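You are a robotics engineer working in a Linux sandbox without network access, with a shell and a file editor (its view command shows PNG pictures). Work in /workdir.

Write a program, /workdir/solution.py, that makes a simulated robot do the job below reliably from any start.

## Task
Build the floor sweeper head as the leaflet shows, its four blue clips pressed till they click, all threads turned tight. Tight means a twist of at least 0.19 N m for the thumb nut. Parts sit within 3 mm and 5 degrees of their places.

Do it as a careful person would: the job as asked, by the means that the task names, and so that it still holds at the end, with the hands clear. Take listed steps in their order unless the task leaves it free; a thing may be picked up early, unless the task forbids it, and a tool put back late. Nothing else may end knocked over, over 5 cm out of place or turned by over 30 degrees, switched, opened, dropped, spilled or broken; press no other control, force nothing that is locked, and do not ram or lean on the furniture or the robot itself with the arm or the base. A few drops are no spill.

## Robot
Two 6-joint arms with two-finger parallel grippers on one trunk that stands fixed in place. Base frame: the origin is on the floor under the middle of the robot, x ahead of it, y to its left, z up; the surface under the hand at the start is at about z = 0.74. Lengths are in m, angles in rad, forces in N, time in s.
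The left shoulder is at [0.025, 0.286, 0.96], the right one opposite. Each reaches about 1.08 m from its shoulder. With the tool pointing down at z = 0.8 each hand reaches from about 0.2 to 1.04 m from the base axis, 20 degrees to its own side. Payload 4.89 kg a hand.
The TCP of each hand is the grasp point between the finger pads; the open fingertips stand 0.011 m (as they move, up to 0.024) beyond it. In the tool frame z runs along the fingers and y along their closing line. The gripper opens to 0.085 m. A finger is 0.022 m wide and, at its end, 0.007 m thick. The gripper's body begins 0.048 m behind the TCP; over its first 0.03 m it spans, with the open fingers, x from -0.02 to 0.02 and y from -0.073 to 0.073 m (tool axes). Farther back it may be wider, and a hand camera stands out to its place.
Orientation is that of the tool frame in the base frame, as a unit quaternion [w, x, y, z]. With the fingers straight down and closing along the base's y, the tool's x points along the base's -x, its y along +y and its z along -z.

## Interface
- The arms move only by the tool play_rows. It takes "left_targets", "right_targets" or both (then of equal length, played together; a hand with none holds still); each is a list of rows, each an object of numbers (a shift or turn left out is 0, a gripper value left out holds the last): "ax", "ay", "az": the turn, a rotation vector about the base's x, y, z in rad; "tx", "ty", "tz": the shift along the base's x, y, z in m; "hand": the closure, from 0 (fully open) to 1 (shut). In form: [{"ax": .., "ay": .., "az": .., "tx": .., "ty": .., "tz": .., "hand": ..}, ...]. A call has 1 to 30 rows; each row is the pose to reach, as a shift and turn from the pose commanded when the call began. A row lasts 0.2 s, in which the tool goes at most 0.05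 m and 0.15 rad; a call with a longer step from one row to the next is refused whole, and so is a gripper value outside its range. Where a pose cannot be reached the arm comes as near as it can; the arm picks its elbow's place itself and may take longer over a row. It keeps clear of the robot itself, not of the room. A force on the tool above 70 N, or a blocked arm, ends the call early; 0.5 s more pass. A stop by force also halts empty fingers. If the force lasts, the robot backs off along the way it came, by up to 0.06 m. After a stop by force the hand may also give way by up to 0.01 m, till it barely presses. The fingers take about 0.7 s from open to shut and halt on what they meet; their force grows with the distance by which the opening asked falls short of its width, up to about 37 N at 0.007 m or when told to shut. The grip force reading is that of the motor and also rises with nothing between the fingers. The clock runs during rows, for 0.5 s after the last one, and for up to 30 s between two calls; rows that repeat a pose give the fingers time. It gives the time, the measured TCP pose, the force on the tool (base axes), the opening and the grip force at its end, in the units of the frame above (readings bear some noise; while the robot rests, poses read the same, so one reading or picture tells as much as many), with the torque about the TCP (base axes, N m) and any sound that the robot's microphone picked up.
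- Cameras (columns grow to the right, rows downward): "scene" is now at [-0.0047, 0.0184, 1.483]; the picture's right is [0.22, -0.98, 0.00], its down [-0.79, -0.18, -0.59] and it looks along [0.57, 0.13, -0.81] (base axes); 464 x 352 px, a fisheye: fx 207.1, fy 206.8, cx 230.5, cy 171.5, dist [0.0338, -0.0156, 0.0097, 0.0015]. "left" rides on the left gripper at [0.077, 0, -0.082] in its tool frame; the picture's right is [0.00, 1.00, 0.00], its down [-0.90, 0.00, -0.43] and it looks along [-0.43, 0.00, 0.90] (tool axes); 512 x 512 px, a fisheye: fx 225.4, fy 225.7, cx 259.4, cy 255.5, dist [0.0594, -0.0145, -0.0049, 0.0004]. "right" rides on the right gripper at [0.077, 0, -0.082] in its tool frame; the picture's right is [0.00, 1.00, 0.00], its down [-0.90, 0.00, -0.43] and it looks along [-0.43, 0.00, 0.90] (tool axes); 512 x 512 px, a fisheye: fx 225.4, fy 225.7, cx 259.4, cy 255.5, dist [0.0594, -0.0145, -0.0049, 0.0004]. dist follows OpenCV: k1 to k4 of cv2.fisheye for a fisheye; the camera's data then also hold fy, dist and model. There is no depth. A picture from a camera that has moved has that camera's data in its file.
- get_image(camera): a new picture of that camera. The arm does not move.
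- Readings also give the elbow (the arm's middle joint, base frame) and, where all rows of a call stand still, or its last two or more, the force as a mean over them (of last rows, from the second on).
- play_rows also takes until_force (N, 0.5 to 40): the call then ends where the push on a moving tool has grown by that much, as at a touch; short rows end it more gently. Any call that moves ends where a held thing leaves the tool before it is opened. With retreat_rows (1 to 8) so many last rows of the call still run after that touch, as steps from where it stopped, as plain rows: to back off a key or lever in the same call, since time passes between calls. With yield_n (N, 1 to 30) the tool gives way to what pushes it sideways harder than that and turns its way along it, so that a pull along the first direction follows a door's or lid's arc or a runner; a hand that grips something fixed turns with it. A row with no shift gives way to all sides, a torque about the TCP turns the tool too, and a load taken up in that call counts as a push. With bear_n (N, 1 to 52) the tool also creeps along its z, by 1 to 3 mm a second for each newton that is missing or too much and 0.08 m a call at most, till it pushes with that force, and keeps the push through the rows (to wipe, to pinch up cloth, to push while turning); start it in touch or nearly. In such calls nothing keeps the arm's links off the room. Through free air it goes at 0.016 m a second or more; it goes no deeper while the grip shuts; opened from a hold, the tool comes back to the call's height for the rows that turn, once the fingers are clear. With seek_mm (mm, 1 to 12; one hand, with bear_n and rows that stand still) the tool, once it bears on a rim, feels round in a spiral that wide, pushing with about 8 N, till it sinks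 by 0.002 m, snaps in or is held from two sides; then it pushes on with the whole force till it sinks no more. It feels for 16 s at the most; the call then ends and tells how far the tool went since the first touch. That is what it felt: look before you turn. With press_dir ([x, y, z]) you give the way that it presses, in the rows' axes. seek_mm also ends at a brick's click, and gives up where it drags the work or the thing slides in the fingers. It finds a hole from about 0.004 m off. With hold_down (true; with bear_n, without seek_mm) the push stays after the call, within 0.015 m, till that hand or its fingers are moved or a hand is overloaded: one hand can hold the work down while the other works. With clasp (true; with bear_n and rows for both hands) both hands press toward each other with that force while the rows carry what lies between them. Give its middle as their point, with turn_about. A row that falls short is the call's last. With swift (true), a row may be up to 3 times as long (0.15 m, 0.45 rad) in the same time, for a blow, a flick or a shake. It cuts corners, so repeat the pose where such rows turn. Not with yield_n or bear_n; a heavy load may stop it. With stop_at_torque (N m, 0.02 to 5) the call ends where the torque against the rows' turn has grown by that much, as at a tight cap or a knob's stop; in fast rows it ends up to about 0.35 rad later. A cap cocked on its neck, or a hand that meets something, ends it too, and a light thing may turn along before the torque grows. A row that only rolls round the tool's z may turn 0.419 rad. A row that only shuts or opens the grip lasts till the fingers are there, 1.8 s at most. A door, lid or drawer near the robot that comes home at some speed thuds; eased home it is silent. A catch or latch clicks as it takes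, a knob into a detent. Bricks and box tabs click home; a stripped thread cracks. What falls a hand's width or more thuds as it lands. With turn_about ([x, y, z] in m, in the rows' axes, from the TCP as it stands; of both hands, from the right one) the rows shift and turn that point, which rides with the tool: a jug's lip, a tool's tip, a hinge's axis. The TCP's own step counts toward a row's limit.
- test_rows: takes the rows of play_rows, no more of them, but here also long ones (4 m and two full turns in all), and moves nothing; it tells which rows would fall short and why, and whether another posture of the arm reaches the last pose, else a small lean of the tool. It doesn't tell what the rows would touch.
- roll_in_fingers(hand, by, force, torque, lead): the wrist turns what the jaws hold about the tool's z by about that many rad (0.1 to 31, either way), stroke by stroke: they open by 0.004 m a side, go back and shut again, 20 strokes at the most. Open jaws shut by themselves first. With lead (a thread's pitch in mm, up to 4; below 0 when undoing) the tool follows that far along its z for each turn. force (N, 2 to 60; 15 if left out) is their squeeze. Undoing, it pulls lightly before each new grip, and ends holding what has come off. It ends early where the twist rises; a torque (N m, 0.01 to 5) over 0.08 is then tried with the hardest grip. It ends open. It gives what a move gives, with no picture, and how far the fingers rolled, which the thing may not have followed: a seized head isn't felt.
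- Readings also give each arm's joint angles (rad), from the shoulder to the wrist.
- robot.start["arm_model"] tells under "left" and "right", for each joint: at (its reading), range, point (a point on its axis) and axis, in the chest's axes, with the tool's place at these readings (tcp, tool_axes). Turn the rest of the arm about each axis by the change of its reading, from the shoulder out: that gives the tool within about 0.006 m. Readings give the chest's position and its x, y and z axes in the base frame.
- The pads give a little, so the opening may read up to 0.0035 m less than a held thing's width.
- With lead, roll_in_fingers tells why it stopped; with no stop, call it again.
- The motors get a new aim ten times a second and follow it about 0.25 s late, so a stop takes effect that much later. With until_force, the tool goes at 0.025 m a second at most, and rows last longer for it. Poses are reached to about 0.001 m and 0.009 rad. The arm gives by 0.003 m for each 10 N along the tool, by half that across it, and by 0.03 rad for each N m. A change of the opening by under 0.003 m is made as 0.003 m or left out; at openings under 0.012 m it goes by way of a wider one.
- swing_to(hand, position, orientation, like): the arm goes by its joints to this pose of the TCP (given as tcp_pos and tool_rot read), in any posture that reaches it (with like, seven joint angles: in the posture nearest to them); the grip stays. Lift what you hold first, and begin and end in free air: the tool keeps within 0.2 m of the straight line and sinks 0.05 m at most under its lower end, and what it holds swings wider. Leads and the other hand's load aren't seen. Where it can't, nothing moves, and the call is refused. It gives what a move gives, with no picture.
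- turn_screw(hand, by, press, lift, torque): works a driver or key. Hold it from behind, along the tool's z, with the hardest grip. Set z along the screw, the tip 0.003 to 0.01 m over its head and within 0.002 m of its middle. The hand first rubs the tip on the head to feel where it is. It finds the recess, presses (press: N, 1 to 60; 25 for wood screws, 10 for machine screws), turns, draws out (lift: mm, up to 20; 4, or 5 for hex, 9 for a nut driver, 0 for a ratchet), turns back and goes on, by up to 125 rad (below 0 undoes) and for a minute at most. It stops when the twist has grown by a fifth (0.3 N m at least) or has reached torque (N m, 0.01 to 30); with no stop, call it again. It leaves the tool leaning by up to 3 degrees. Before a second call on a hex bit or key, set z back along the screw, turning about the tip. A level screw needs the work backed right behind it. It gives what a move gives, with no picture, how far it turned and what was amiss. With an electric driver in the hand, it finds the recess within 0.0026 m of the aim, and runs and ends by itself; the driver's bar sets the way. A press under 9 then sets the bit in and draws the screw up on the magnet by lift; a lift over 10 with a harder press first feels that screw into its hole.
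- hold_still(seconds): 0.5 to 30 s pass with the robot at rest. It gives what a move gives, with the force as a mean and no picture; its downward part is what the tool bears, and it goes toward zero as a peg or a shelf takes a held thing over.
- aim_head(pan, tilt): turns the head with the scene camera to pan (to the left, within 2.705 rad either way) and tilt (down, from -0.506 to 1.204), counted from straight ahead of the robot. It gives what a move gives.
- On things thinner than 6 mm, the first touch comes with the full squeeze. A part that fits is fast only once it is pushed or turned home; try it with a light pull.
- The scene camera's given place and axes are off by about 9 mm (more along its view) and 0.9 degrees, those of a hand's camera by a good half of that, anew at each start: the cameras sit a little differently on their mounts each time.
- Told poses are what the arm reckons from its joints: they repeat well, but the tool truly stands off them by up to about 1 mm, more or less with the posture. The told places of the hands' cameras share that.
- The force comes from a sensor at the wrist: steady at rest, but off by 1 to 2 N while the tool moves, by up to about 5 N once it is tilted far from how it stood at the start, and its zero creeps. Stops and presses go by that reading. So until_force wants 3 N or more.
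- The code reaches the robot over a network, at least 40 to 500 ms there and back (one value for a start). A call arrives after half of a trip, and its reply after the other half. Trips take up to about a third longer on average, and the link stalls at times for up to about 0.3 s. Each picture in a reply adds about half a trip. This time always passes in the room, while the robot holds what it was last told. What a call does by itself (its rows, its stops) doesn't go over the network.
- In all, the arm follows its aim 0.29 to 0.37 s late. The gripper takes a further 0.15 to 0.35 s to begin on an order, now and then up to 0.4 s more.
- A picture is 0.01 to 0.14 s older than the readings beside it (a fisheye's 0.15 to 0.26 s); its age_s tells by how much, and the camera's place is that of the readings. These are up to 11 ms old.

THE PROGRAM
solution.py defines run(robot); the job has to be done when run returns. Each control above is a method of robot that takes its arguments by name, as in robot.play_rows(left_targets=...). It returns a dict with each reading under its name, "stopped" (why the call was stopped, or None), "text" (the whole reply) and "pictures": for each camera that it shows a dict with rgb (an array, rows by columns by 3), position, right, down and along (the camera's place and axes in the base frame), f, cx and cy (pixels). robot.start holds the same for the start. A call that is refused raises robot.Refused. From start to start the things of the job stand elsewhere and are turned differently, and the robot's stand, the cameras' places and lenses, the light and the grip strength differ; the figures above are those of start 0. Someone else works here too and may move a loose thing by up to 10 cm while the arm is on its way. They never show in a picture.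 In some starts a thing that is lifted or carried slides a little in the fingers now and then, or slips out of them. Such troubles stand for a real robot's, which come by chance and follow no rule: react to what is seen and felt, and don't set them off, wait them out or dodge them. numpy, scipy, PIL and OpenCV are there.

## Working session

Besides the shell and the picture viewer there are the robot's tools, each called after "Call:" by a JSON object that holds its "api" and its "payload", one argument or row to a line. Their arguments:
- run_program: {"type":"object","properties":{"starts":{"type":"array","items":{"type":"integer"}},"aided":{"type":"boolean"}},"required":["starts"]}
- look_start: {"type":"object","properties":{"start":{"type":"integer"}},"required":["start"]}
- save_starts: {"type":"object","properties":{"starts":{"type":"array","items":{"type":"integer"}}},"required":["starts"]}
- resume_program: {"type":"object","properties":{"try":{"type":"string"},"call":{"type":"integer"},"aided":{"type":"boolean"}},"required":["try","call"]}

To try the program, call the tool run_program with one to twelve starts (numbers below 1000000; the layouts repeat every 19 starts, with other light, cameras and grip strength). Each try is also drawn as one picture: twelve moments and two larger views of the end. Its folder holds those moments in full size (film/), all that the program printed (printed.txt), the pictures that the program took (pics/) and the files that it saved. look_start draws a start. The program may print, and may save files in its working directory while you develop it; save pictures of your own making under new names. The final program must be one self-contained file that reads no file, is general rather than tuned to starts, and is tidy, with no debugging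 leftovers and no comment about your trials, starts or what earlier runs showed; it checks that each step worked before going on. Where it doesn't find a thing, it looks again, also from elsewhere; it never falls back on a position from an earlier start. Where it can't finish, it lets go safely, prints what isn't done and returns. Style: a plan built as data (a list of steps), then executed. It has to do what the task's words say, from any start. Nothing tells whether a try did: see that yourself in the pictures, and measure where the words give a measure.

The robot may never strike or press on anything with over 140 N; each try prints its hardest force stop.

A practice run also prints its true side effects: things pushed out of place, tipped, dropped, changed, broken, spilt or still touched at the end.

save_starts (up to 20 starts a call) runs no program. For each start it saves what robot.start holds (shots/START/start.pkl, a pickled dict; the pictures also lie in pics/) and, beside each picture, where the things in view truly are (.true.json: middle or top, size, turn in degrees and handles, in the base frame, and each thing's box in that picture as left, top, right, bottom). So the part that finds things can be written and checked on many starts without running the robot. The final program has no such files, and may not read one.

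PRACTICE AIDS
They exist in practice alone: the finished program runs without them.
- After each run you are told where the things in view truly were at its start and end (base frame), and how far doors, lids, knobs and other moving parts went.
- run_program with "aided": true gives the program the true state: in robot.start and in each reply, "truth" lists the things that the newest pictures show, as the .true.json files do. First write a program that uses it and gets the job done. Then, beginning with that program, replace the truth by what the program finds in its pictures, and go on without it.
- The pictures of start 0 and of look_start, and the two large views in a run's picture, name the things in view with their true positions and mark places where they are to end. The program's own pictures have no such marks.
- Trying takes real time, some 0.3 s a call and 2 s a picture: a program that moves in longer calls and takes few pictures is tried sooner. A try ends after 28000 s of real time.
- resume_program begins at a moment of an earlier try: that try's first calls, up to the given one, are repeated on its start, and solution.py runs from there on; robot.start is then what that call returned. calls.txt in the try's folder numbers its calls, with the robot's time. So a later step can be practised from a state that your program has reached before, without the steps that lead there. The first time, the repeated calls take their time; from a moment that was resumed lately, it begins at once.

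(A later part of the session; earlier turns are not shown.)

```bash
cd /workdir && ls && wc -l src/*.py
```

```text
__pycache__
bak
bak.sh
build.sh
col.py
dev.json
exp1.py
exp2.py
exp3.py
explib.py
keep.py
log.sh
m1.py
m2.py
m3.py
m4.py
meas.py
pics
prep.py
py
runs
shots
solution.py
src
start0
sub.py
synth.py
t_find.py
t_low.py
t_low2.py
t_nut.py
t_plan.py
t_rest.py
tmp
tools.py
v1.py
v2.py
v3.py
v4.py
v5.py
v6.py
v7.py
v8.py
v9.py
vw.py
  183 src/10_geom.py
   95 src/20_models.py
   82 src/25_gripper.py
  173 src/30_view.py
  168 src/40_arm.py
   72 src/50_chassis.py
  263 src/55_find.py
  282 src/60_plan.py
   34 src/65_steps.py
  438 src/70_job.py
   16 src/90_run.py
  132 src/95_dev.py
 1938 total
```

```bash
cd /workdir && cat src/10_geom.py src/20_models.py src/25_gripper.py
```

```text
import collections
import functools
import itertools
from dataclasses import dataclass, field, replace

import cv2
import numpy as np
from scipy import ndimage
from scipy.optimize import least_squares
from scipy.spatial import ConvexHull, cKDTree
from scipy.spatial.transform import Rotation

MM = 0.001
DEG = np.pi / 180
X, Y, Z = np.eye(3)


# ---------------------------------------------------------------- poses (4 x 4 matrices)

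def pose(shift=(0, 0, 0), turn=(0, 0, 0)):
    """A pose from a shift and a rotation vector or matrix."""
    T = np.eye(4)
    T[:3, :3] = turn if np.ndim(turn) == 2 else Rotation.from_rotvec(turn).as_matrix()
    T[:3, 3] = shift
    return T


def inverse(T):
    return pose(-T[:3, :3].T @ T[:3, 3], T[:3, :3].T)


def place(T, points):
    return np.asarray(points) @ T[:3, :3].T + T[:3, 3]


def shifted(T, shift):
    return pose(T[:3, 3] + shift, T[:3, :3])


def nudged(T, step):
    """T shifted by step[:3] and turned about its own origin by step[3:], both in the outer axes."""
    return pose(T[:3, 3] + step[:3], Rotation.from_rotvec(step[3:]).as_matrix() @ T[:3, :3])


def between(A, B):
    """The step that nudges A to B."""
    return np.r_[B[:3, 3] - A[:3, 3], Rotation.from_matrix(B[:3, :3] @ A[:3, :3].T).as_rotvec()]


def norm(v):
    return np.linalg.norm(v, axis=-1)


def unit(v):
    return v / np.maximum(norm(v), 1e-12)[..., None]


def heading(T):
    return np.arctan2(T[1, 0], T[0, 0])


def tilt(T):
    """The angle between the pose's z and straight up."""
    return np.arccos(np.clip(T[2, 2], -1, 1))


# ---------------------------------------------------------------- shapes (unions of convex pieces, given in mm)

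def box(x, y, z):
    """Corners of a box; each argument is a range, or a width about 0."""
    spans = [s if np.ndim(s) else (-s / 2, s / 2) for s in (x, y, z)]
    return np.array(list(itertools.product(*spans)), float)


def prism(outline, y):
    """An outline in x and z, drawn out along y."""
    return np.array([(x, side, z) for x, z in outline for side in (-y / 2, y / 2)], float)


def rod(diameter, z, x=0.0, y=0.0, sides=24):
    a = np.arange(sides) * 2 * np.pi / sides
    return np.array([(x + diameter / 2 * np.cos(t), y + diameter / 2 * np.sin(t), h) for t in a for h in z])


def frame(x, y, inner_x, inner_y, wall, z):
    """Four walls round a rectangular opening."""
    a, b = inner_x / 2, inner_y / 2
    walls = [box((a, a + wall), 2 * (b + wall), z), box((-a - wall, -a), 2 * (b + wall), z),
             box(2 * a, (b, b + wall), z), box(2 * a, (-b - wall, -b), z)]
    return [w + (x, y, 0) for w in walls]


def mirrored(pieces, *axes):
    for axis in axes:
        pieces = pieces + [p * (1 - 2 * axis) for p in pieces]
    return pieces


class Shape:
    """A solid with sample points on its edges. Rings (x, y, z, diameter) are the rims of upright holes."""

    def __init__(self, pieces, rings=(), spacing=2.0):
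        self.pieces = [np.asarray(p, float) * MM for p in pieces]
        self.corners = np.vstack(self.pieces)
        self.low, self.high = self.corners.min(0), self.corners.max(0)
        self.middle = (self.low + self.high) / 2
        self.radius = norm(self.corners - self.middle).max()
        planes, samples = [], []
        for piece in self.pieces:
            equations = ConvexHull(piece).equations
            faces = equations[np.unique(np.round(equations, 5) + 0.0, axis=0, return_index=True)[1]]
            planes.append(faces)
            samples += self._edges(piece, faces, spacing * MM)
        self.planes = np.vstack(planes)
        self.starts = np.cumsum([0] + [len(p) for p in planes[:-1]])
        samples = self._creases(np.array(samples))
        for x, y, z, diameter in rings:
            for t in np.linspace(0, 2 * np.pi, max(12, int(diameter * 4 / spacing)), endpoint=False):
                out = np.array([np.cos(t), np.sin(t), 0])
                samples.append([(np.array([x, y, z]) + out * diameter / 2) * MM, np.cross(Z, out), Z, -out, Z])
        self.points, self.along, self.face_a, self.face_b, self.outward = np.array(samples).transpose(1, 0, 2)
        self.smooth = np.sum(self.face_a * self.face_b, 1) > 0.9

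    @staticmethod
    def _edges(piece, faces, spacing):
        on = np.abs(piece @ faces[:, :3].T + faces[:, 3]) < 1e-7
        samples = []
        for i, j in np.argwhere(np.triu(on.T.astype(int) @ on == 2, 1)):
            a, b = piece[on[:, i] & on[:, j]]
            count = max(1, round(norm(b - a) / spacing))
            samples += [[a + (b - a) * (k + 0.5) / count, unit(b - a), faces[i, :3], faces[j, :3]]
                        for k in range(count)]
        return samples

    def _creases(self, samples):
        """Keeps the edge samples that are edges of the union too, each with a direction into free air."""
        point, _, a, b = samples.transpose(1, 0, 2)
        ways = np.array([unit(a + b), unit(a - b), unit(b - a)])
        free = np.array([self.distance(point + 0.1 * MM * way) > 0 for way in ways])
        keep = np.flatnonzero(free.all(0) | (free.sum(0) == 1))
        keep = keep[np.unique(np.round(point[keep], 5), axis=0, return_index=True)[1]]
        return [[*samples[i], ways[free[:, i].argmax(), i]] for i in keep]

    def distance(self, points):
        """A lower bound of each point's distance from the solid; below 0 inside."""
        heights = points @ self.planes[:, :3].T + self.planes[:, 3]
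        return np.maximum.reduceat(heights, self.starts, axis=1).min(1)

    def cast(self, eye, rays, margin=0.0):
        """How far each unit ray from the eye goes before it meets the solid, grown by margin."""
        depth = np.full(len(rays), np.inf)
        ahead = np.maximum(rays @ (self.middle - eye), 0)
        near = np.sum((self.middle - eye) ** 2) - ahead ** 2 < (self.radius + 2 * margin + MM) ** 2
        if near.any():
            drop = rays[near].astype(np.float32) @ -self.planes[:, :3].T.astype(np.float32)
            drop[np.abs(drop) < 1e-9] = 1e-9
            t = (self.planes[:, :3] @ eye + self.planes[:, 3] - margin).astype(np.float32) / drop
            enter = np.maximum(np.maximum.reduceat(np.where(drop > 0, t, 0), self.starts, axis=1), 0)
            leave = np.minimum.reduceat(np.where(drop < 0, t, np.inf), self.starts, axis=1)
            depth[near] = np.where(enter < leave, enter, np.inf).min(1)
        return depth

    def hides(self, points, eye, margin=0.0):
        return self.cast(eye, unit(points - eye), margin) < norm(points - eye)


def clearance(moving, solids, enough=15 * MM):
    """The least distance between two lists of (shape, pose)s, below 0 where they overlap, and at most enough."""
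    least = enough
    for (a, A), (b, B) in itertools.product(moving, solids):
        if norm(place(A, a.middle) - place(B, b.middle)) < a.radius + b.radius + least:
            for points, solid in ((place(inverse(B) @ A, a.points), b), (place(inverse(A) @ B, b.points), a)):
                points = points[np.all((points > solid.low - enough) & (points < solid.high + enough), 1)]
                least = solid.distance(points).min(initial=least)
    return least


def lowest(solids):
    return min(place(T, shape.corners)[:, 2].min() for shape, T in solids)


def highest(solids):
    return max(place(T, shape.corners)[:, 2].max() for shape, T in solids)


# ---------------------------------------------------------------- the kit
# Every shape stands on z = 0 as it does in the finished head, with y along the rollers.

ALONG_Y = Rotation.from_rotvec(X * np.pi / 2).as_matrix()

PLATE_PIECES = (mirrored([box(200, (69, 100), (0, 4))], Y) + mirrored([box((46, 100), 138, (0, 4))], X)
                + [box(16, 138, (0, 4))])
PLATE = Shape(PLATE_PIECES, spacing=5)
CHASSIS = Shape(PLATE_PIECES
                + mirrored(frame(27.25, 80, 23.2, 15.2, 2.6, (4, 14)) + frame(53.3, 62, 7, 9, 2.7, (4, 14)), X, Y)
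                + mirrored(frame(78.85, 0, 29.3, 121.3, 2.7, (4, 13)), X)
                + mirrored([rod(10.5, (4, 36.5), 0, 55), rod(5.4, (36.5, 82.5), 0, 55)], Y), spacing=4)
BLOCK = Shape([box(22, 14, (0, 11.3))]
              + mirrored([prism([(3.4, 11.3), (11, 11.3), (11, 26), (6, 26), (3.4, 22.6)], 14)], X), spacing=1.5)
CLIP = Shape([box(29, 16, (7, 16)), box(5.6, 12, (0, 7))]
             + mirrored([prism([(11.6, 7), (14.5, 7), (14.5, 0), (13, 0), (11.6, 2.2)], 14)], X), spacing=1.5)
ROLLER = Shape([rod(35, (-68, 68)) @ ALONG_Y + (0, 0, 17.5), rod(5, (-86, 86)) @ ALONG_Y + (0, 0, 17.5)], spacing=3)
COMB = Shape([box(8, 132, (18, 30)), box(2, 103, (4, 18))] + mirrored([box(6, (58, 66), (0, 18))], Y), spacing=2.5)
BIN = Shape([box(28, 120, (0, 3))] + frame(0, 0, 22.2, 114.2, 2.9, (3, 28)), spacing=3)
HOOD = Shape([box(200, 200, (0, 43)), box(31.6, 152, (43, 57))], [(0, y, 57, 7) for y in (-55, 55)], spacing=5)
BRACKET = Shape([box(26, 140, (0, 8)), rod(25.9, (8, 48))], [(0, -55, 8, 7), (0, 55, 8, 7), (0, 0, 48, 19)], spacing=3)
NUT = Shape([rod(15.5, (0, 4.3)), rod(25.6, (4.3, 14.7))], [(0, 0, 14.7, 6.4)], spacing=1.5)

# The workplace, in the chassis's frame: the board with its holders, and the room that the leaflet's stand may take.
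TABLE_Z = -10 * MM
TABLE = Shape([box(1200, 1600, (-60, -10))], spacing=400)
BOARD = Shape([box((-115, 215), 880, (-10, 0))], spacing=20)
HOLDERS = Shape([box(20, 10, (0, 27)) + (x, -235 + y, 0) for x in (-75, -5) for y in (-77, 77)]
                + [box(15, 17, (0, 8)) + (x, -235 + y, 0) for x in (60, 105) for y in (-62, 62)], spacing=4)
LEAFLET = Shape([prism([(226, -10), (420, -10), (420, 290), (350, 290)], 475) - (0, 17, 0)], spacing=15)

# Colours, relative to the white table.
WOOD, WHITE = (0.74, 0.61, 0.49), (1.0, 1.0, 1.0)
BLUE, GREEN, ORANGE, RED = (0.27, 0.46, 0.89), (0.36, 0.74, 0.46), (0.78, 0.38, 0.11), (0.82, 0.28, 0.25)
PALETTE = [WOOD, WHITE, BLUE, GREEN, ORANGE, RED]
WHITE_LEVEL = 180.0

UPRIGHT, ON_HEAD, ON_SIDE, ON_FACE = (0, 0, 0), (0, np.pi, 0), (0, np.pi / 2, 0), (np.pi / 2, 0, 0)


@dataclass(eq=False)
class Kind:
    """A kind of part. Its sites are where it can be gripped: the closing line, the point between the fingertips
    and the width there, in mm, the best first. Its rests are the ways it can lie."""
    name: str
    number: int
    shape: Shape
    colour: tuple
    brightness: tuple = (0.1, 2.0)
    rests: tuple = (UPRIGHT,)
    sites: list = field(default_factory=list)


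@dataclass(eq=False)
class Thing:
    kind: Kind
    pose: np.ndarray

    @property
    def solid(self):
        return self.kind.shape, self.pose

    @property
    def middle(self):
        return place(self.pose, self.kind.shape.middle)

    def fills(self, T):
        """Whether the thing takes up the same room as it would at T, judged by its upper half."""
        shape, off = self.kind.shape, inverse(T) @ self.pose
        upper = shape.corners[shape.corners[:, 2] > shape.middle[2]]
        return tilt(off) < 15 * DEG and shape.distance(place(off, upper)).max() < 2.5 * MM + shape.radius / 100


ANY_REST, LONG_REST = (UPRIGHT, ON_SIDE, ON_FACE, ON_HEAD), (UPRIGHT, ON_SIDE, ON_HEAD)
STATIONS = (0, -16, 16, -32, 32)
BASE = Kind("chassis", 1, CHASSIS, WHITE, (0.0, 0.62))
BEARING_BLOCK = Kind("bearing block", 4, BLOCK, WHITE, (0.5, 2.0), ANY_REST,
                     [(X, (0, 0, 15), 22), (Y, (0, 0, 15), 14), (Z, (0, 0, 13), 26)])
BRUSH_ROLLER = Kind("brush roller", 2, ROLLER, WHITE, (0.0, 0.38), sites=[(X, (0, y, 13.5), 35) for y in STATIONS])
BEARING_CLIP = Kind("bearing clip", 4, CLIP, BLUE, rests=ANY_REST,
                    sites=[(X, (0, 0, 8), 29), (Y, (0, 0, 10), 16), (Z, (0, 0, 8), 16)])
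ROLLER_COMB = Kind("roller comb", 2, COMB, GREEN, rests=LONG_REST,
                   sites=[(X, (0, y, 24.5), 8) for y in STATIONS] + [(Z, (0, y, 15), 30) for y in (-60, 60)])
DUST_BOX = Kind("dust box", 2, BIN, ORANGE, rests=LONG_REST,
                sites=[(X, (x, y, 14), 2.9) for y in STATIONS for x in (-12.55, 12.55)]
                + [(line, (0, y, 14), 28) for line in (X, Z) for y in (-40, 40)])
SWEEPER_HOOD = Kind("hood", 1, HOOD, RED, sites=[(X, (0, 0, 47.5), 32)])
POLE_BRACKET = Kind("pole bracket", 1, BRACKET, WHITE, (0.1, 2.0), (UPRIGHT, ON_SIDE),
                    [(X, (0, y, 4.5), 26) for y in (0, -16, 16)] + [(Z, (0, y, 4), 8) for y in (-50, 50)])
THUMB_NUT = Kind("thumb nut", 2, NUT, WHITE, (0.0, 0.36), LONG_REST,
                 [((np.cos(a), np.sin(a), 0), (0, 0, z), 25.6) for z in (6, 10) for a in np.arange(8) * np.pi / 8])
LARGEST_FIRST = [SWEEPER_HOOD, BRUSH_ROLLER, DUST_BOX, ROLLER_COMB, POLE_BRACKET, BEARING_CLIP, THUMB_NUT,
                 BEARING_BLOCK]


# ---------------------------------------------------------------- the gripper and the arm

FULL_GAP = 85.1 * MM
DOWN = np.diag([-1.0, 1.0, -1.0])
LENS = np.array([77.5, 0.0, -82.0]) * MM


def tip_reach(gap):
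    """How far the fingertips stand beyond the TCP at this opening."""
    return np.sqrt((57.5 * MM) ** 2 - (gap / 2 - 5.7 * MM) ** 2) - 33.2 * MM


def link(joints, radius, width):
    """The hull of round joints at (y, z) in the fingers' plane."""
    ring = [(radius * np.cos(t), radius * np.sin(t)) for t in np.arange(0.5, 8) * np.pi / 4]
    return np.array([(x, y + dy, z + dz) for y, z in joints for dy, dz in ring for x in (-width / 2, width / 2)])


def hull(points):
    return points[ConvexHull(points).vertices]


@functools.lru_cache(maxsize=None)
def gripper_shape(gap_mm, whole):
    g, tip = gap_mm / 2, tip_reach(gap_mm * MM) / MM
    swing = 0.8 * (1 - gap_mm * MM / FULL_GAP) - 0.13
    knuckle, heel = (30.6 + 31.8 * np.cos(swing), -83.5 + 31.8 * np.sin(swing)), (g + 25.5, tip - 51)
    pieces = mirrored([box(22, (g, g + 7), (tip - 38, tip)), box(15, (g + 7, g + 14), (tip - 42, tip - 5)),
                       hull(link([(g + 8, tip - 44.5), heel], 6.5, 27)), hull(link([heel, knuckle], 7, 27)),
                       hull(link([(13.2, -77.5), (g + 8, tip - 44.5)], 6.5, 39))], Y)
    pieces += [prism([(-20, -48), (20, -48), (24, -80), (-24, -80)], 60), rod(84, (-150, -76), sides=12)]
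    if whole:
        pieces += [box((-58, -28), 50, (-135, -73)), box((40, 100), 44, (-120, -74)), rod(100, (-300, -150), sides=12)]
    return Shape(pieces, spacing=5)


def gripper(gap, whole=True):
    """The gripper in the tool's frame; whole adds the camera and the wrist."""
    return gripper_shape(max(1, round(gap / MM)), whole)


class Linkage:
    """Kinematics of one arm with its elbow up, as if it were the left one; side -1 mirrors it."""
    UPPER, FORE, OFFSET, WRIST, HAND = 0.425, 0.3922, 0.134, 0.0997, 0.2419
    LOWEST_WRIST = 0.885
    LOW = np.array([-2.9, -1.6, 0.22, -1.1, 0.4, -2.95])
    HIGH = np.array([2.9, 1.9, 2.75, 4.7, np.pi - 0.4, 2.95])

    def __init__(self, side, base):
        self.mirror = np.diag([1.0, side, 1.0, 1.0])
        self.base = np.array(base) * (1, side, 1)

    def tool(self, joints):
        pan, lift, elbow, pitch, lean, roll = joints
        plane = Rotation.from_euler("Z", -pan).as_matrix()
        turn = plane @ Rotation.from_euler("YXZ", [lift + elbow - pitch, lean - np.pi / 2, roll]).as_matrix()
        reach = [(self.UPPER, lift), (self.FORE, lift + elbow), (self.WRIST, lift + elbow - pitch + np.pi / 2)]
        wrist = sum(length * np.array([np.sin(a), 0, np.cos(a)]) for length, a in reach) - self.OFFSET * Y
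        return self.mirror @ pose(self.base + plane @ wrist - self.HAND * turn[:, 2], turn @ DOWN) @ self.mirror

    def joints(self, T, slack=0.0):
        """The joint angles for a tool pose, or None where it is out of comfortable reach."""
        T = self.mirror @ T @ self.mirror
        wrist = T[:3, 3] - self.HAND * T[:3, 2] - self.base
        span = norm(wrist[:2])
        if span < 1.5 * self.OFFSET:
            return None
        pan = -np.arctan2(wrist[1], wrist[0]) - np.arcsin(self.OFFSET / span)
        back = Rotation.from_euler("Z", pan).as_matrix()
        turn = back @ T[:3, :3] @ DOWN
        slope, roll = np.arctan2(turn[0, 2], turn[2, 2]), np.arctan2(turn[1, 0], turn[1, 1])
        lean = -np.arcsin(np.clip(turn[1, 2], -1, 1))
        ahead, _, up = back @ wrist - self.WRIST * np.array([np.cos(slope), 0, -np.sin(slope)])
        if self.base[2] + up < self.LOWEST_WRIST - slack / 10:
            return None
        bend = (ahead ** 2 + up ** 2 - self.UPPER ** 2 - self.FORE ** 2) / (2 * self.UPPER * self.FORE)
        elbow = np.arccos(np.clip(bend, -1, 1))
        lift = np.arctan2(ahead, up) - np.arctan2(self.FORE * np.sin(elbow), self.UPPER + self.FORE * np.cos(elbow))
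        joints = np.array([pan, lift, elbow, lift + elbow - slope, lean + np.pi / 2, roll])
        return joints if np.all((joints > self.LOW - slack) & (joints < self.HIGH + slack)) else None
```

```bash
cd /workdir && cat src/30_view.py src/40_arm.py src/50_chassis.py
```

```text
# ---------------------------------------------------------------- pictures, and fitting shapes to them

class View:
    """A fisheye picture with the pose of its camera."""

    def __init__(self, picture, mount=np.eye(4), white=1.0):
        axes = np.column_stack([picture["right"], picture["down"], picture["along"]])
        self.told = pose(picture["position"], Rotation.from_matrix(axes).as_matrix())
        self.pose = self.told @ mount
        self.focal = np.array([picture["f"], picture["fy"]])
        self.centre = np.array([picture["cx"], picture["cy"]])
        self.bend = np.r_[1.0, picture["dist"]]
        self.rgb = (picture["rgb"] / white).astype(np.float32)
        self.blockers = []
        self.picture, self.white = picture, white  # DEV

    @property
    def eye(self):
        return self.pose[:3, 3]

    def project(self, points):
        p = (points - self.eye) @ self.pose[:3, :3]
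        off = np.maximum(np.hypot(p[..., 0], p[..., 1]), 1e-12)
        angle = np.arctan2(off, p[..., 2])
        radius = np.minimum(angle, 1.6) * np.polyval(self.bend[::-1], np.minimum(angle, 1.6) ** 2)
        return self.centre + self.focal * p[..., :2] * (radius / off)[..., None]

    def project_with_slopes(self, points):
        """The points' pixels, and how these move with a shift along x, y and z."""
        pixels = self.project(points)
        return pixels, (self.project(points[:, None] + 1e-5 * np.eye(3)) - pixels[:, None]) / 1e-5

    def rays(self, pixels):
        p = (np.asarray(pixels) - self.centre) / self.focal
        table = np.linspace(0, 1.6, 400)
        angle = np.interp(norm(p), table * np.polyval(self.bend[::-1], table ** 2), table)[..., None]
        return np.concatenate([unit(p) * np.sin(angle), np.cos(angle)], -1) @ self.pose[:3, :3].T

    def covers(self, pixels):
        return norm(pixels - self.centre) < 245

    def sample(self, image, pixels):
        pixels = pixels.astype(np.float32)
        return cv2.remap(image, pixels[..., 0], pixels[..., 1], cv2.INTER_LINEAR, borderMode=cv2.BORDER_REPLICATE)

    def clear(self, points, others=(), margin=0.7 * MM):
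        """Which points are in the picture and hidden neither by the fingers nor by the other (shape, pose)s."""
        seen = self.covers(self.project(points))
        for shape, T in itertools.chain(self.blockers, others):
            back = inverse(T)
            seen[seen] = ~shape.hides(place(back, points[seen]), place(back, self.eye), margin)
        return seen

    def coarse_rays(self):
        height, width = self.rgb.shape[:2]
        return self.rays(np.stack(np.meshgrid(np.arange(0.5, width, 2), np.arange(0.5, height, 2)), -1))

    def depth(self, solids, margin=0.0):
        """A picture of the distances to the nearest of these (shape, pose)s."""
        rays = self.coarse_rays.reshape(-1, 3)
        depth = np.full(len(rays), 9.0)
        for shape, T in solids:
            depth = np.minimum(depth, shape.cast(place(inverse(T), self.eye), rays @ T[:3, :3], margin))
        return depth.reshape(self.coarse_rays.shape[:2]).astype(np.float32).repeat(2, 0).repeat(2, 1)

    def open_area(self):
        """A picture that is 1 where neither the gripper nor the lens's rim blocks the sight."""
        inside = self.covers(np.indices(self.rgb.shape[:2]).transpose(1, 2, 0)[..., ::-1])
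        return (inside & (self.depth(self.blockers, 2.5 * MM) > 1)).astype(np.float32)

    def shades(self):
        """For each pixel, the nearest hue of the palette and the brightness relative to the table's."""
        rgb = cv2.GaussianBlur(self.rgb, (0, 0), 0.7) / WHITE_LEVEL
        hue, light = (rgb @ unit(np.array(PALETTE, np.float32)).T).argmax(2), rgb.max(2)
        hue[(light < 0.1) | (light < 0.33) & (hue == PALETTE.index(WOOD))] = PALETTE.index(WHITE)
        return hue, light

    def shows(self, kind):
        """Where the picture has the kind's colour."""
        hue, light = self.shades
        return (hue == PALETTE.index(kind.colour)) & (light >= kind.brightness[0]) & (light <= kind.brightness[1])

    def tally(self, thing, others):
        """Of the pixels that the thing would cover, how many have its colour, are in sight, and there are in all."""
        own = self.depth([thing.solid], -0.5 * MM)
        seen = (own < np.minimum(1, self.depth(others, MM) + MM)) & (self.open_area > 0)
        return np.array([np.sum(seen & self.shows(thing.kind)), seen.sum(), np.sum(own < 1)])


def visible_edges(view, shape, T, others=()):
    """Indices of the shape's edge samples that show in the view."""
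    eye = place(inverse(T), view.eye)
    sight = unit(eye - shape.points)
    a, b = np.sum(shape.face_a * sight, 1), np.sum(shape.face_b * sight, 1)
    shows = np.where(shape.smooth, a * b < 0, True) & (np.abs(np.sum(shape.along * sight, 1)) < 0.97)
    index = np.flatnonzero(shows)
    index = index[~shape.hides(shape.points[index] + 0.15 * MM * shape.outward[index], eye)]
    return index[view.clear(place(T, shape.points[index]), others)]


def edge_normals(view, points, along):
    """Pixels of edge points, the edges' normals there, and how far a shift of a point moves it along that normal."""
    pixels, slopes = view.project_with_slopes(points)
    normals = unit(np.einsum("ki,kij->kj", along, slopes)) @ np.array([[0, 1], [-1, 0]])
    return pixels, normals, np.einsum("kij,kj->ki", slopes, normals)


def nearest_edges(view, pixels, normals, reach):
    """Along each normal, the offset in pixels and the strength of the likeliest colour edge."""
    step = 0.5
    offsets = np.arange(-np.ceil(2 * reach) - 4, np.ceil(2 * reach) + 5) * step
    lines = pixels[:, None] + offsets[:, None] * normals[:, None]
    sideways = 1.2 * normals[:, None, ::-1] * (1, -1)
    colours = sum(view.sample(view.rgb, lines + k * sideways) for k in (-1, 0, 1)) / 3
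    slope = norm(ndimage.gaussian_filter1d(colours, 1.0, axis=1, order=1))[:, 3:-3] / step
    left, middle, right = slope[:, :-2], slope[:, 1:-1], slope[:, 2:]
    offsets = offsets[4:-4]
    merit = np.where((middle >= left) & (middle > right), np.sqrt(middle) * np.exp(-(offsets / reach) ** 2), 0)
    best = (np.arange(len(pixels)), merit.argmax(1))
    curve = np.minimum(left[best] - 2 * middle[best] + right[best], -1e-6)
    fine = np.clip((left[best] - right[best]) / curve / 2, -1, 1) * step
    return offsets[best[1]] + fine, np.where(merit[best] > 0, middle[best], 0)


def firmness(shift, turn):
    """Information matrix of a pose that is known to these shifts and turns along the outer axes."""
    return np.diag(1 / np.r_[np.broadcast_to(shift, 3), np.broadcast_to(turn, 3)] ** 2)


@dataclass
class Fit:
    pose: np.ndarray
    support: float
    count: int
    information: np.ndarray

    @property
    def evidence(self):
        return self.count * (self.support - 0.2)


def fit_edges(views, shape, T, prior, others=(), reaches=(6, 4, 3, 2, 1.5, 1.5), anchor=None):
    """Moves the pose T till the shape's edges lie on the pictures' edges; prior ties it to the anchor."""
    anchor = T if anchor is None else anchor
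    support, count, information = 0.0, 0, prior
    for reach in reaches:
        rows, offsets, strengths = [], [], []
        for view in views:
            index = visible_edges(view, shape, T, others)
            if len(index):
                points = place(T, shape.points[index])
                pixels, normals, slopes = edge_normals(view, points, shape.along[index] @ T[:3, :3].T)
                offset, strength = nearest_edges(view, pixels, normals, reach)
                rows.append(np.hstack([slopes, np.cross(points - T[:3, 3], slopes)]))
                offsets.append(offset)
                strengths.append(strength)
        if not rows:
            break
        rows, offsets, strengths = np.vstack(rows), np.concatenate(offsets), np.concatenate(strengths)
        trust = strengths ** 2 / (strengths ** 2 + 10.0 ** 2)
        step, drift = np.zeros(6), between(anchor, T)
        for scale in np.array([1.0, 0.5, 0.3, 0.25]) * reach:
            weights = trust / (1 + ((offsets - rows @ step) / scale) ** 2) ** 2
            information = (rows.T * weights) @ rows + prior
            step = np.linalg.solve(information, (rows.T * weights) @ offsets - prior @ drift)
        T = nudged(T, step)
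        support, count = np.mean(trust * np.exp(-((offsets - rows @ step) / 0.8) ** 2)), len(rows)
    return Fit(T, support, count, information)


# ---------------------------------------------------------------- moving and sensing

class Trouble(Exception):
    """A try at a step went wrong; the step can be tried anew."""


def upright_tool(position, yaw=0.0, pitch=0.0):
    """A tool pose with the fingers down, turned by yaw and then pitched away from its camera."""
    return pose(position, Rotation.from_euler("ZY", [yaw, -pitch]).as_matrix() @ DOWN)


def tool_yaw(T):
    return heading(T @ pose(turn=DOWN))


def backed(T, distance):
    """The tool pose T drawn back along its fingers."""
    return T @ pose(-distance * Z)


class Arm:
    """One arm with its gripper and camera. `aim` is the pose last commanded, `pose` the one measured, and `held`
    the thing in the fingers, with its pose in the tool's frame."""

    def __init__(self, robot, readings, name):
        self.robot, self.readings, self.name = robot, readings, name
        self.side = 1 if name == "left" else -1
        self.base = np.array(readings["chest position"]) + robot.start["arm_model"][name]["point"][0]
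        self.linkage = Linkage(self.side, self.base)
        self.aim = self.pose
        self.mount, self.white = np.eye(4), np.ones(3)
        self.partner = self.held = self.grasp = None
        self.sounds = ""

    @property
    def pose(self):
        turn = Rotation.from_quat(np.roll(self.readings[f"{self.name}_tool_rot"], -1))
        return pose(self.readings[f"{self.name}_tcp_pos"], turn.as_matrix())

    @property
    def gap(self):
        return self.readings[f"{self.name}_finger_gap"]

    def spans(self, width):
        """Whether the fingers stand as they would on a thing this wide."""
        return max(0.8 * MM, width - 4 * MM) < self.gap < width + 1.5 * MM

    def reaches(self, *poses):
        return all(self.linkage.joints(T) is not None for T in poses)

    def call(self, control, **arguments):
        try:
            reply = getattr(self.robot, control)(**arguments)
        except self.robot.Refused as refusal:
            raise Trouble(f"{control} was refused: {refusal}") from None
        self.readings.update(reply)
        self.sounds += str(reply.get("heard", ""))
        TRACE_CALL(self, reply)
        return reply

    def play(self, poses, gap=None, **options):
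        """Runs through the poses, a row each, and tells why it stopped early, if it did."""
        for first in range(0, len(poses), 20):
            batch = poses[first:first + 20]
            rows = [dict(zip(("tx", "ty", "tz", "ax", "ay", "az"), between(self.aim, T).tolist())) for T in batch]
            if gap is not None:
                rows[0]["hand"] = float(np.clip(1 - gap / FULL_GAP, 0, 1))
            stopped = self.call("play_rows", **{f"{self.name}_targets": rows}, **options)["stopped"]
            self.aim = self.pose if stopped else batch[-1]
            if stopped:
                return stopped
        return None

    def settle(self):
        """Draws the aim toward the measured pose, in free air and at rest, so that the two do not drift apart."""
        miss = between(self.aim, self.pose)
        self.aim = nudged(self.aim, miss if norm(miss[:3]) > 1.2 * MM or norm(miss[3:]) > DEG else miss / 2)
        return miss

    def line(self, T):
        """Poses on the straight way to T."""
        step = between(self.aim, T)
        count = int(max(norm(step[:3]) / 0.045, norm(step[3:]) / 0.14)) + 1
        return [nudged(self.aim, step * (k + 1) / count) for k in range(count)]

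    def route(self, start, goal, raised):
        """Poses on the way by the joints from start to goal; `raised` lifts a pose clear of the bench."""
        ends = [raised(start), raised(goal)]
        first, last = (self.linkage.joints(T, slack=0.15) for T in ends)
        if first is None or last is None:
            return None
        floor = min(T[2, 3] for T in ends)
        way = [self.linkage.tool(first + (last - first) * f) for f in np.linspace(0, 1, 40)]
        way = [start] + [raised(shifted(T, Z * max(0.0, floor - T[2, 3]))) for T in way] + [goal]
        steps = np.array([between(A, B) for A, B in zip(way, way[1:])])
        clock = np.r_[0, np.cumsum(np.maximum(norm(steps[:, :3]) / 0.045, norm(steps[:, 3:]) / 0.135) + 1e-9)]
        spans = [(a, b) for a, b in itertools.pairwise(clock[[0, 1, -2, -1]]) if b - a > 0.02]
        ticks = [t for a, b in spans for t in np.linspace(a, b, int(b - a) + 2)[1:]]
        legs = np.minimum(np.searchsorted(clock, ticks) - 1, len(steps) - 1)
        poses = [nudged(way[i], steps[i] * (t - clock[i]) / (clock[i + 1] - clock[i])) for i, t in zip(legs, ticks)]
        return poses[:-1] + [goal]

    def follow(self, poses, gap=None):
        """Moves through free air and comes to rest."""
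        stopped = self.play(poses + poses[-1:], gap)
        miss = self.settle()
        if stopped or norm(miss[:3]) > 12 * MM or norm(miss[3:]) > 3 * DEG:
            raise Trouble(f"the {self.name} hand fell short of its aim ({stopped or 'out of reach'})")

    def move(self, T, gap=None):
        self.follow(self.line(T), gap)

    def feel(self, T, force=4.0):
        """Goes straight to T, but only till a push of this many newtons; tells whether it met one."""
        start, step = self.aim, between(self.aim, T)
        stopped = self.play(self.line(T), until_force=force)
        if stopped and "as much as was asked" not in stopped:
            raise Trouble(f"the {self.name} hand was {stopped}")
        if stopped:
            done = between(start, self.pose)[:3] @ step[:3] / (step[:3] @ step[:3] + 1e-12)
            self.aim = nudged(start, step * np.clip(done, 0, 1))
        return bool(stopped)

    def press(self, force, rows=4, **options):
        """Pushes straight down on the spot. The command then lies as deep as the arm gives under the push."""
        if not self.play([self.aim] * rows, bear_n=force, press_dir=[0, 0, -1], **options):
            self.aim = shifted(self.pose, -0.5 * MM * force * Z)

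    def roll(self, angle, torque):
        """Turns a nut between the fingers; gives how far they turned and why they stopped."""
        reply = self.call("roll_in_fingers", hand=self.name, by=angle, lead=float(np.sign(angle)), torque=torque)
        self.aim = self.pose
        return abs(reply.get("fingers rolled", 0.0)), reply["stopped"] or ""

    def grip(self, gap):
        self.play([self.aim], gap)

    def take(self, thing, grasp):
        """Shuts the fingers, which stand round the thing."""
        self.grip(0.0)
        if not self.spans(grasp.width):
            raise Trouble(f"the fingers did not close on the {thing.kind.name} as they should")
        ideal = inverse(grasp.tool)
        off_centre = between(ideal, inverse(self.pose) @ thing.pose)[:3] * (1, 0, 1)
        self.held, self.grasp = Thing(thing.kind, shifted(ideal, off_centre)), grasp

    def release(self):
        """Opens the fingers a little; gives what they held, where it is."""
        thing, self.held = self.carried, None
        self.grip(max(self.gap + 5 * MM, 12 * MM))
        return thing

    @property
    def carried(self):
        """The held thing with its pose in the base frame."""
        return self.held and Thing(self.held.kind, self.pose @ self.held.pose)

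    def solids(self, T, gap=None):
        """The gripper and what it holds, with the tool at T."""
        held = [(self.held.kind.shape, T @ self.held.pose)] if self.held else []
        return [(gripper(self.gap if gap is None else gap), T)] + held

    def look(self):
        view = View(self.call("get_image", camera=self.name)["pictures"][self.name], self.mount, self.white)
        view.blockers = [(gripper(self.gap + 2 * MM * bool(self.held), whole=False), self.pose)]
        return view


# ---------------------------------------------------------------- finding the chassis, calibrating the cameras

BENCH_Z = 0.75


def level_grid(x, y, z, cell):
    """Points of a level grid, indexed by x and then y."""
    xs, ys = np.meshgrid(np.arange(*x, cell), np.arange(*y, cell), indexing="ij")
    return np.stack([xs, ys, np.full_like(xs, z)], -1)


def chassis_guesses(view):
    """Poses at which a dark plate with two light windows shows in the view, the likeliest first."""
    cell = 3 * MM
    grid = level_grid((0.2, 1.1), (-0.6, 0.7), BENCH_Z + 6 * MM, cell)
    pixels = view.project(grid)
    seen = view.sample(view.open_area, pixels)
    light = np.log(view.sample(view.rgb, pixels)[..., 0] + 10)
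    light = np.clip(light - np.median(light[seen > 0]), -0.7, 0) + 0.3
    patch = level_grid((-0.15, 0.15 + cell / 2), (-0.15, 0.15 + cell / 2), 2 * MM, cell)
    guesses = []
    for yaw in np.arange(-88, 92, 4) * DEG:
        local = place(pose(turn=-yaw * Z), patch.reshape(-1, 3))
        inside, around = PLATE.distance(local) < 0, np.abs(local[:, :2]).max(1) < 0.115
        template = (around & ~inside) / np.sum(around & ~inside) - inside / inside.sum()
        score = cv2.filter2D(light * seen, -1, template.reshape(patch.shape[:2]), borderType=cv2.BORDER_CONSTANT)
        x, y, _ = grid[np.unravel_index(score.argmax(), score.shape)]
        guesses.append((score.max(), pose((x, y, BENCH_Z), yaw * Z)))
    return [T for _, T in sorted(guesses, key=lambda guess: -guess[0])[:3]]


def fit_chassis(view, T):
    """Fits the bare chassis in one view, from up to about a centimetre off."""
    prior = firmness(0.01, 0.015)
    rough = fit_edges([view], PLATE, T, prior, reaches=(14, 12, 9, 6, 4, 3))
    return fit_edges([view], CHASSIS, rough.pose, prior, reaches=(3, 2, 1.5, 1.5), anchor=T)


def solve_mount(views, fits, chassis):
    """The camera's true pose on its told one, and the chassis's pose, that agree best with fits in several views."""
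    seen = [inverse(view.pose) @ fit.pose for view, fit in zip(views, fits)]
    arm_error = np.linalg.inv(firmness(0.4 * MM, 0.07 * DEG))
    scales = [np.linalg.cholesky(np.linalg.inv(4 * np.linalg.inv(fit.information) + arm_error)).T for fit in fits]
    level = pose((*chassis[:2, 3], BENCH_Z), heading(chassis) * Z)

    def misfit(x):
        mount, T = pose(x[:3], x[3:6]), nudged(level, x[6:])
        each = [scale @ between(T, view.told @ mount @ S) for view, S, scale in zip(views, seen, scales)]
        return np.concatenate(each + [x[:3] / (8 * MM), x[3:6] / DEG, x[8:11] / (MM, 0.02 * DEG, 0.02 * DEG)])

    x = least_squares(misfit, np.zeros(12), loss="soft_l1", x_scale=0.001).x
    return pose(x[:3], x[3:6]), nudged(level, x[6:])


def find_chassis(view):
    return max((fit_chassis(view, T) for T in chassis_guesses(view)), key=lambda fit: fit.support)


def calibration(views):
    """The camera's mount, the chassis's pose and the support in the median view, from several views of it."""
    fits = [find_chassis(views[0])]
    mount, chassis = solve_mount(views[:1], fits, fits[0].pose)
    for _ in range(2):
        for view in views:
            view.pose = view.told @ mount
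        fits = [fit_chassis(view, chassis) for view in views]
        bar = 0.75 * max(fit.support for fit in fits)
        good = [(view, fit) for view, fit in zip(views, fits) if fit.support >= bar]
        mount, chassis = solve_mount(*zip(*good), chassis)
    return mount, chassis, np.median([fit.support for fit in fits])
```

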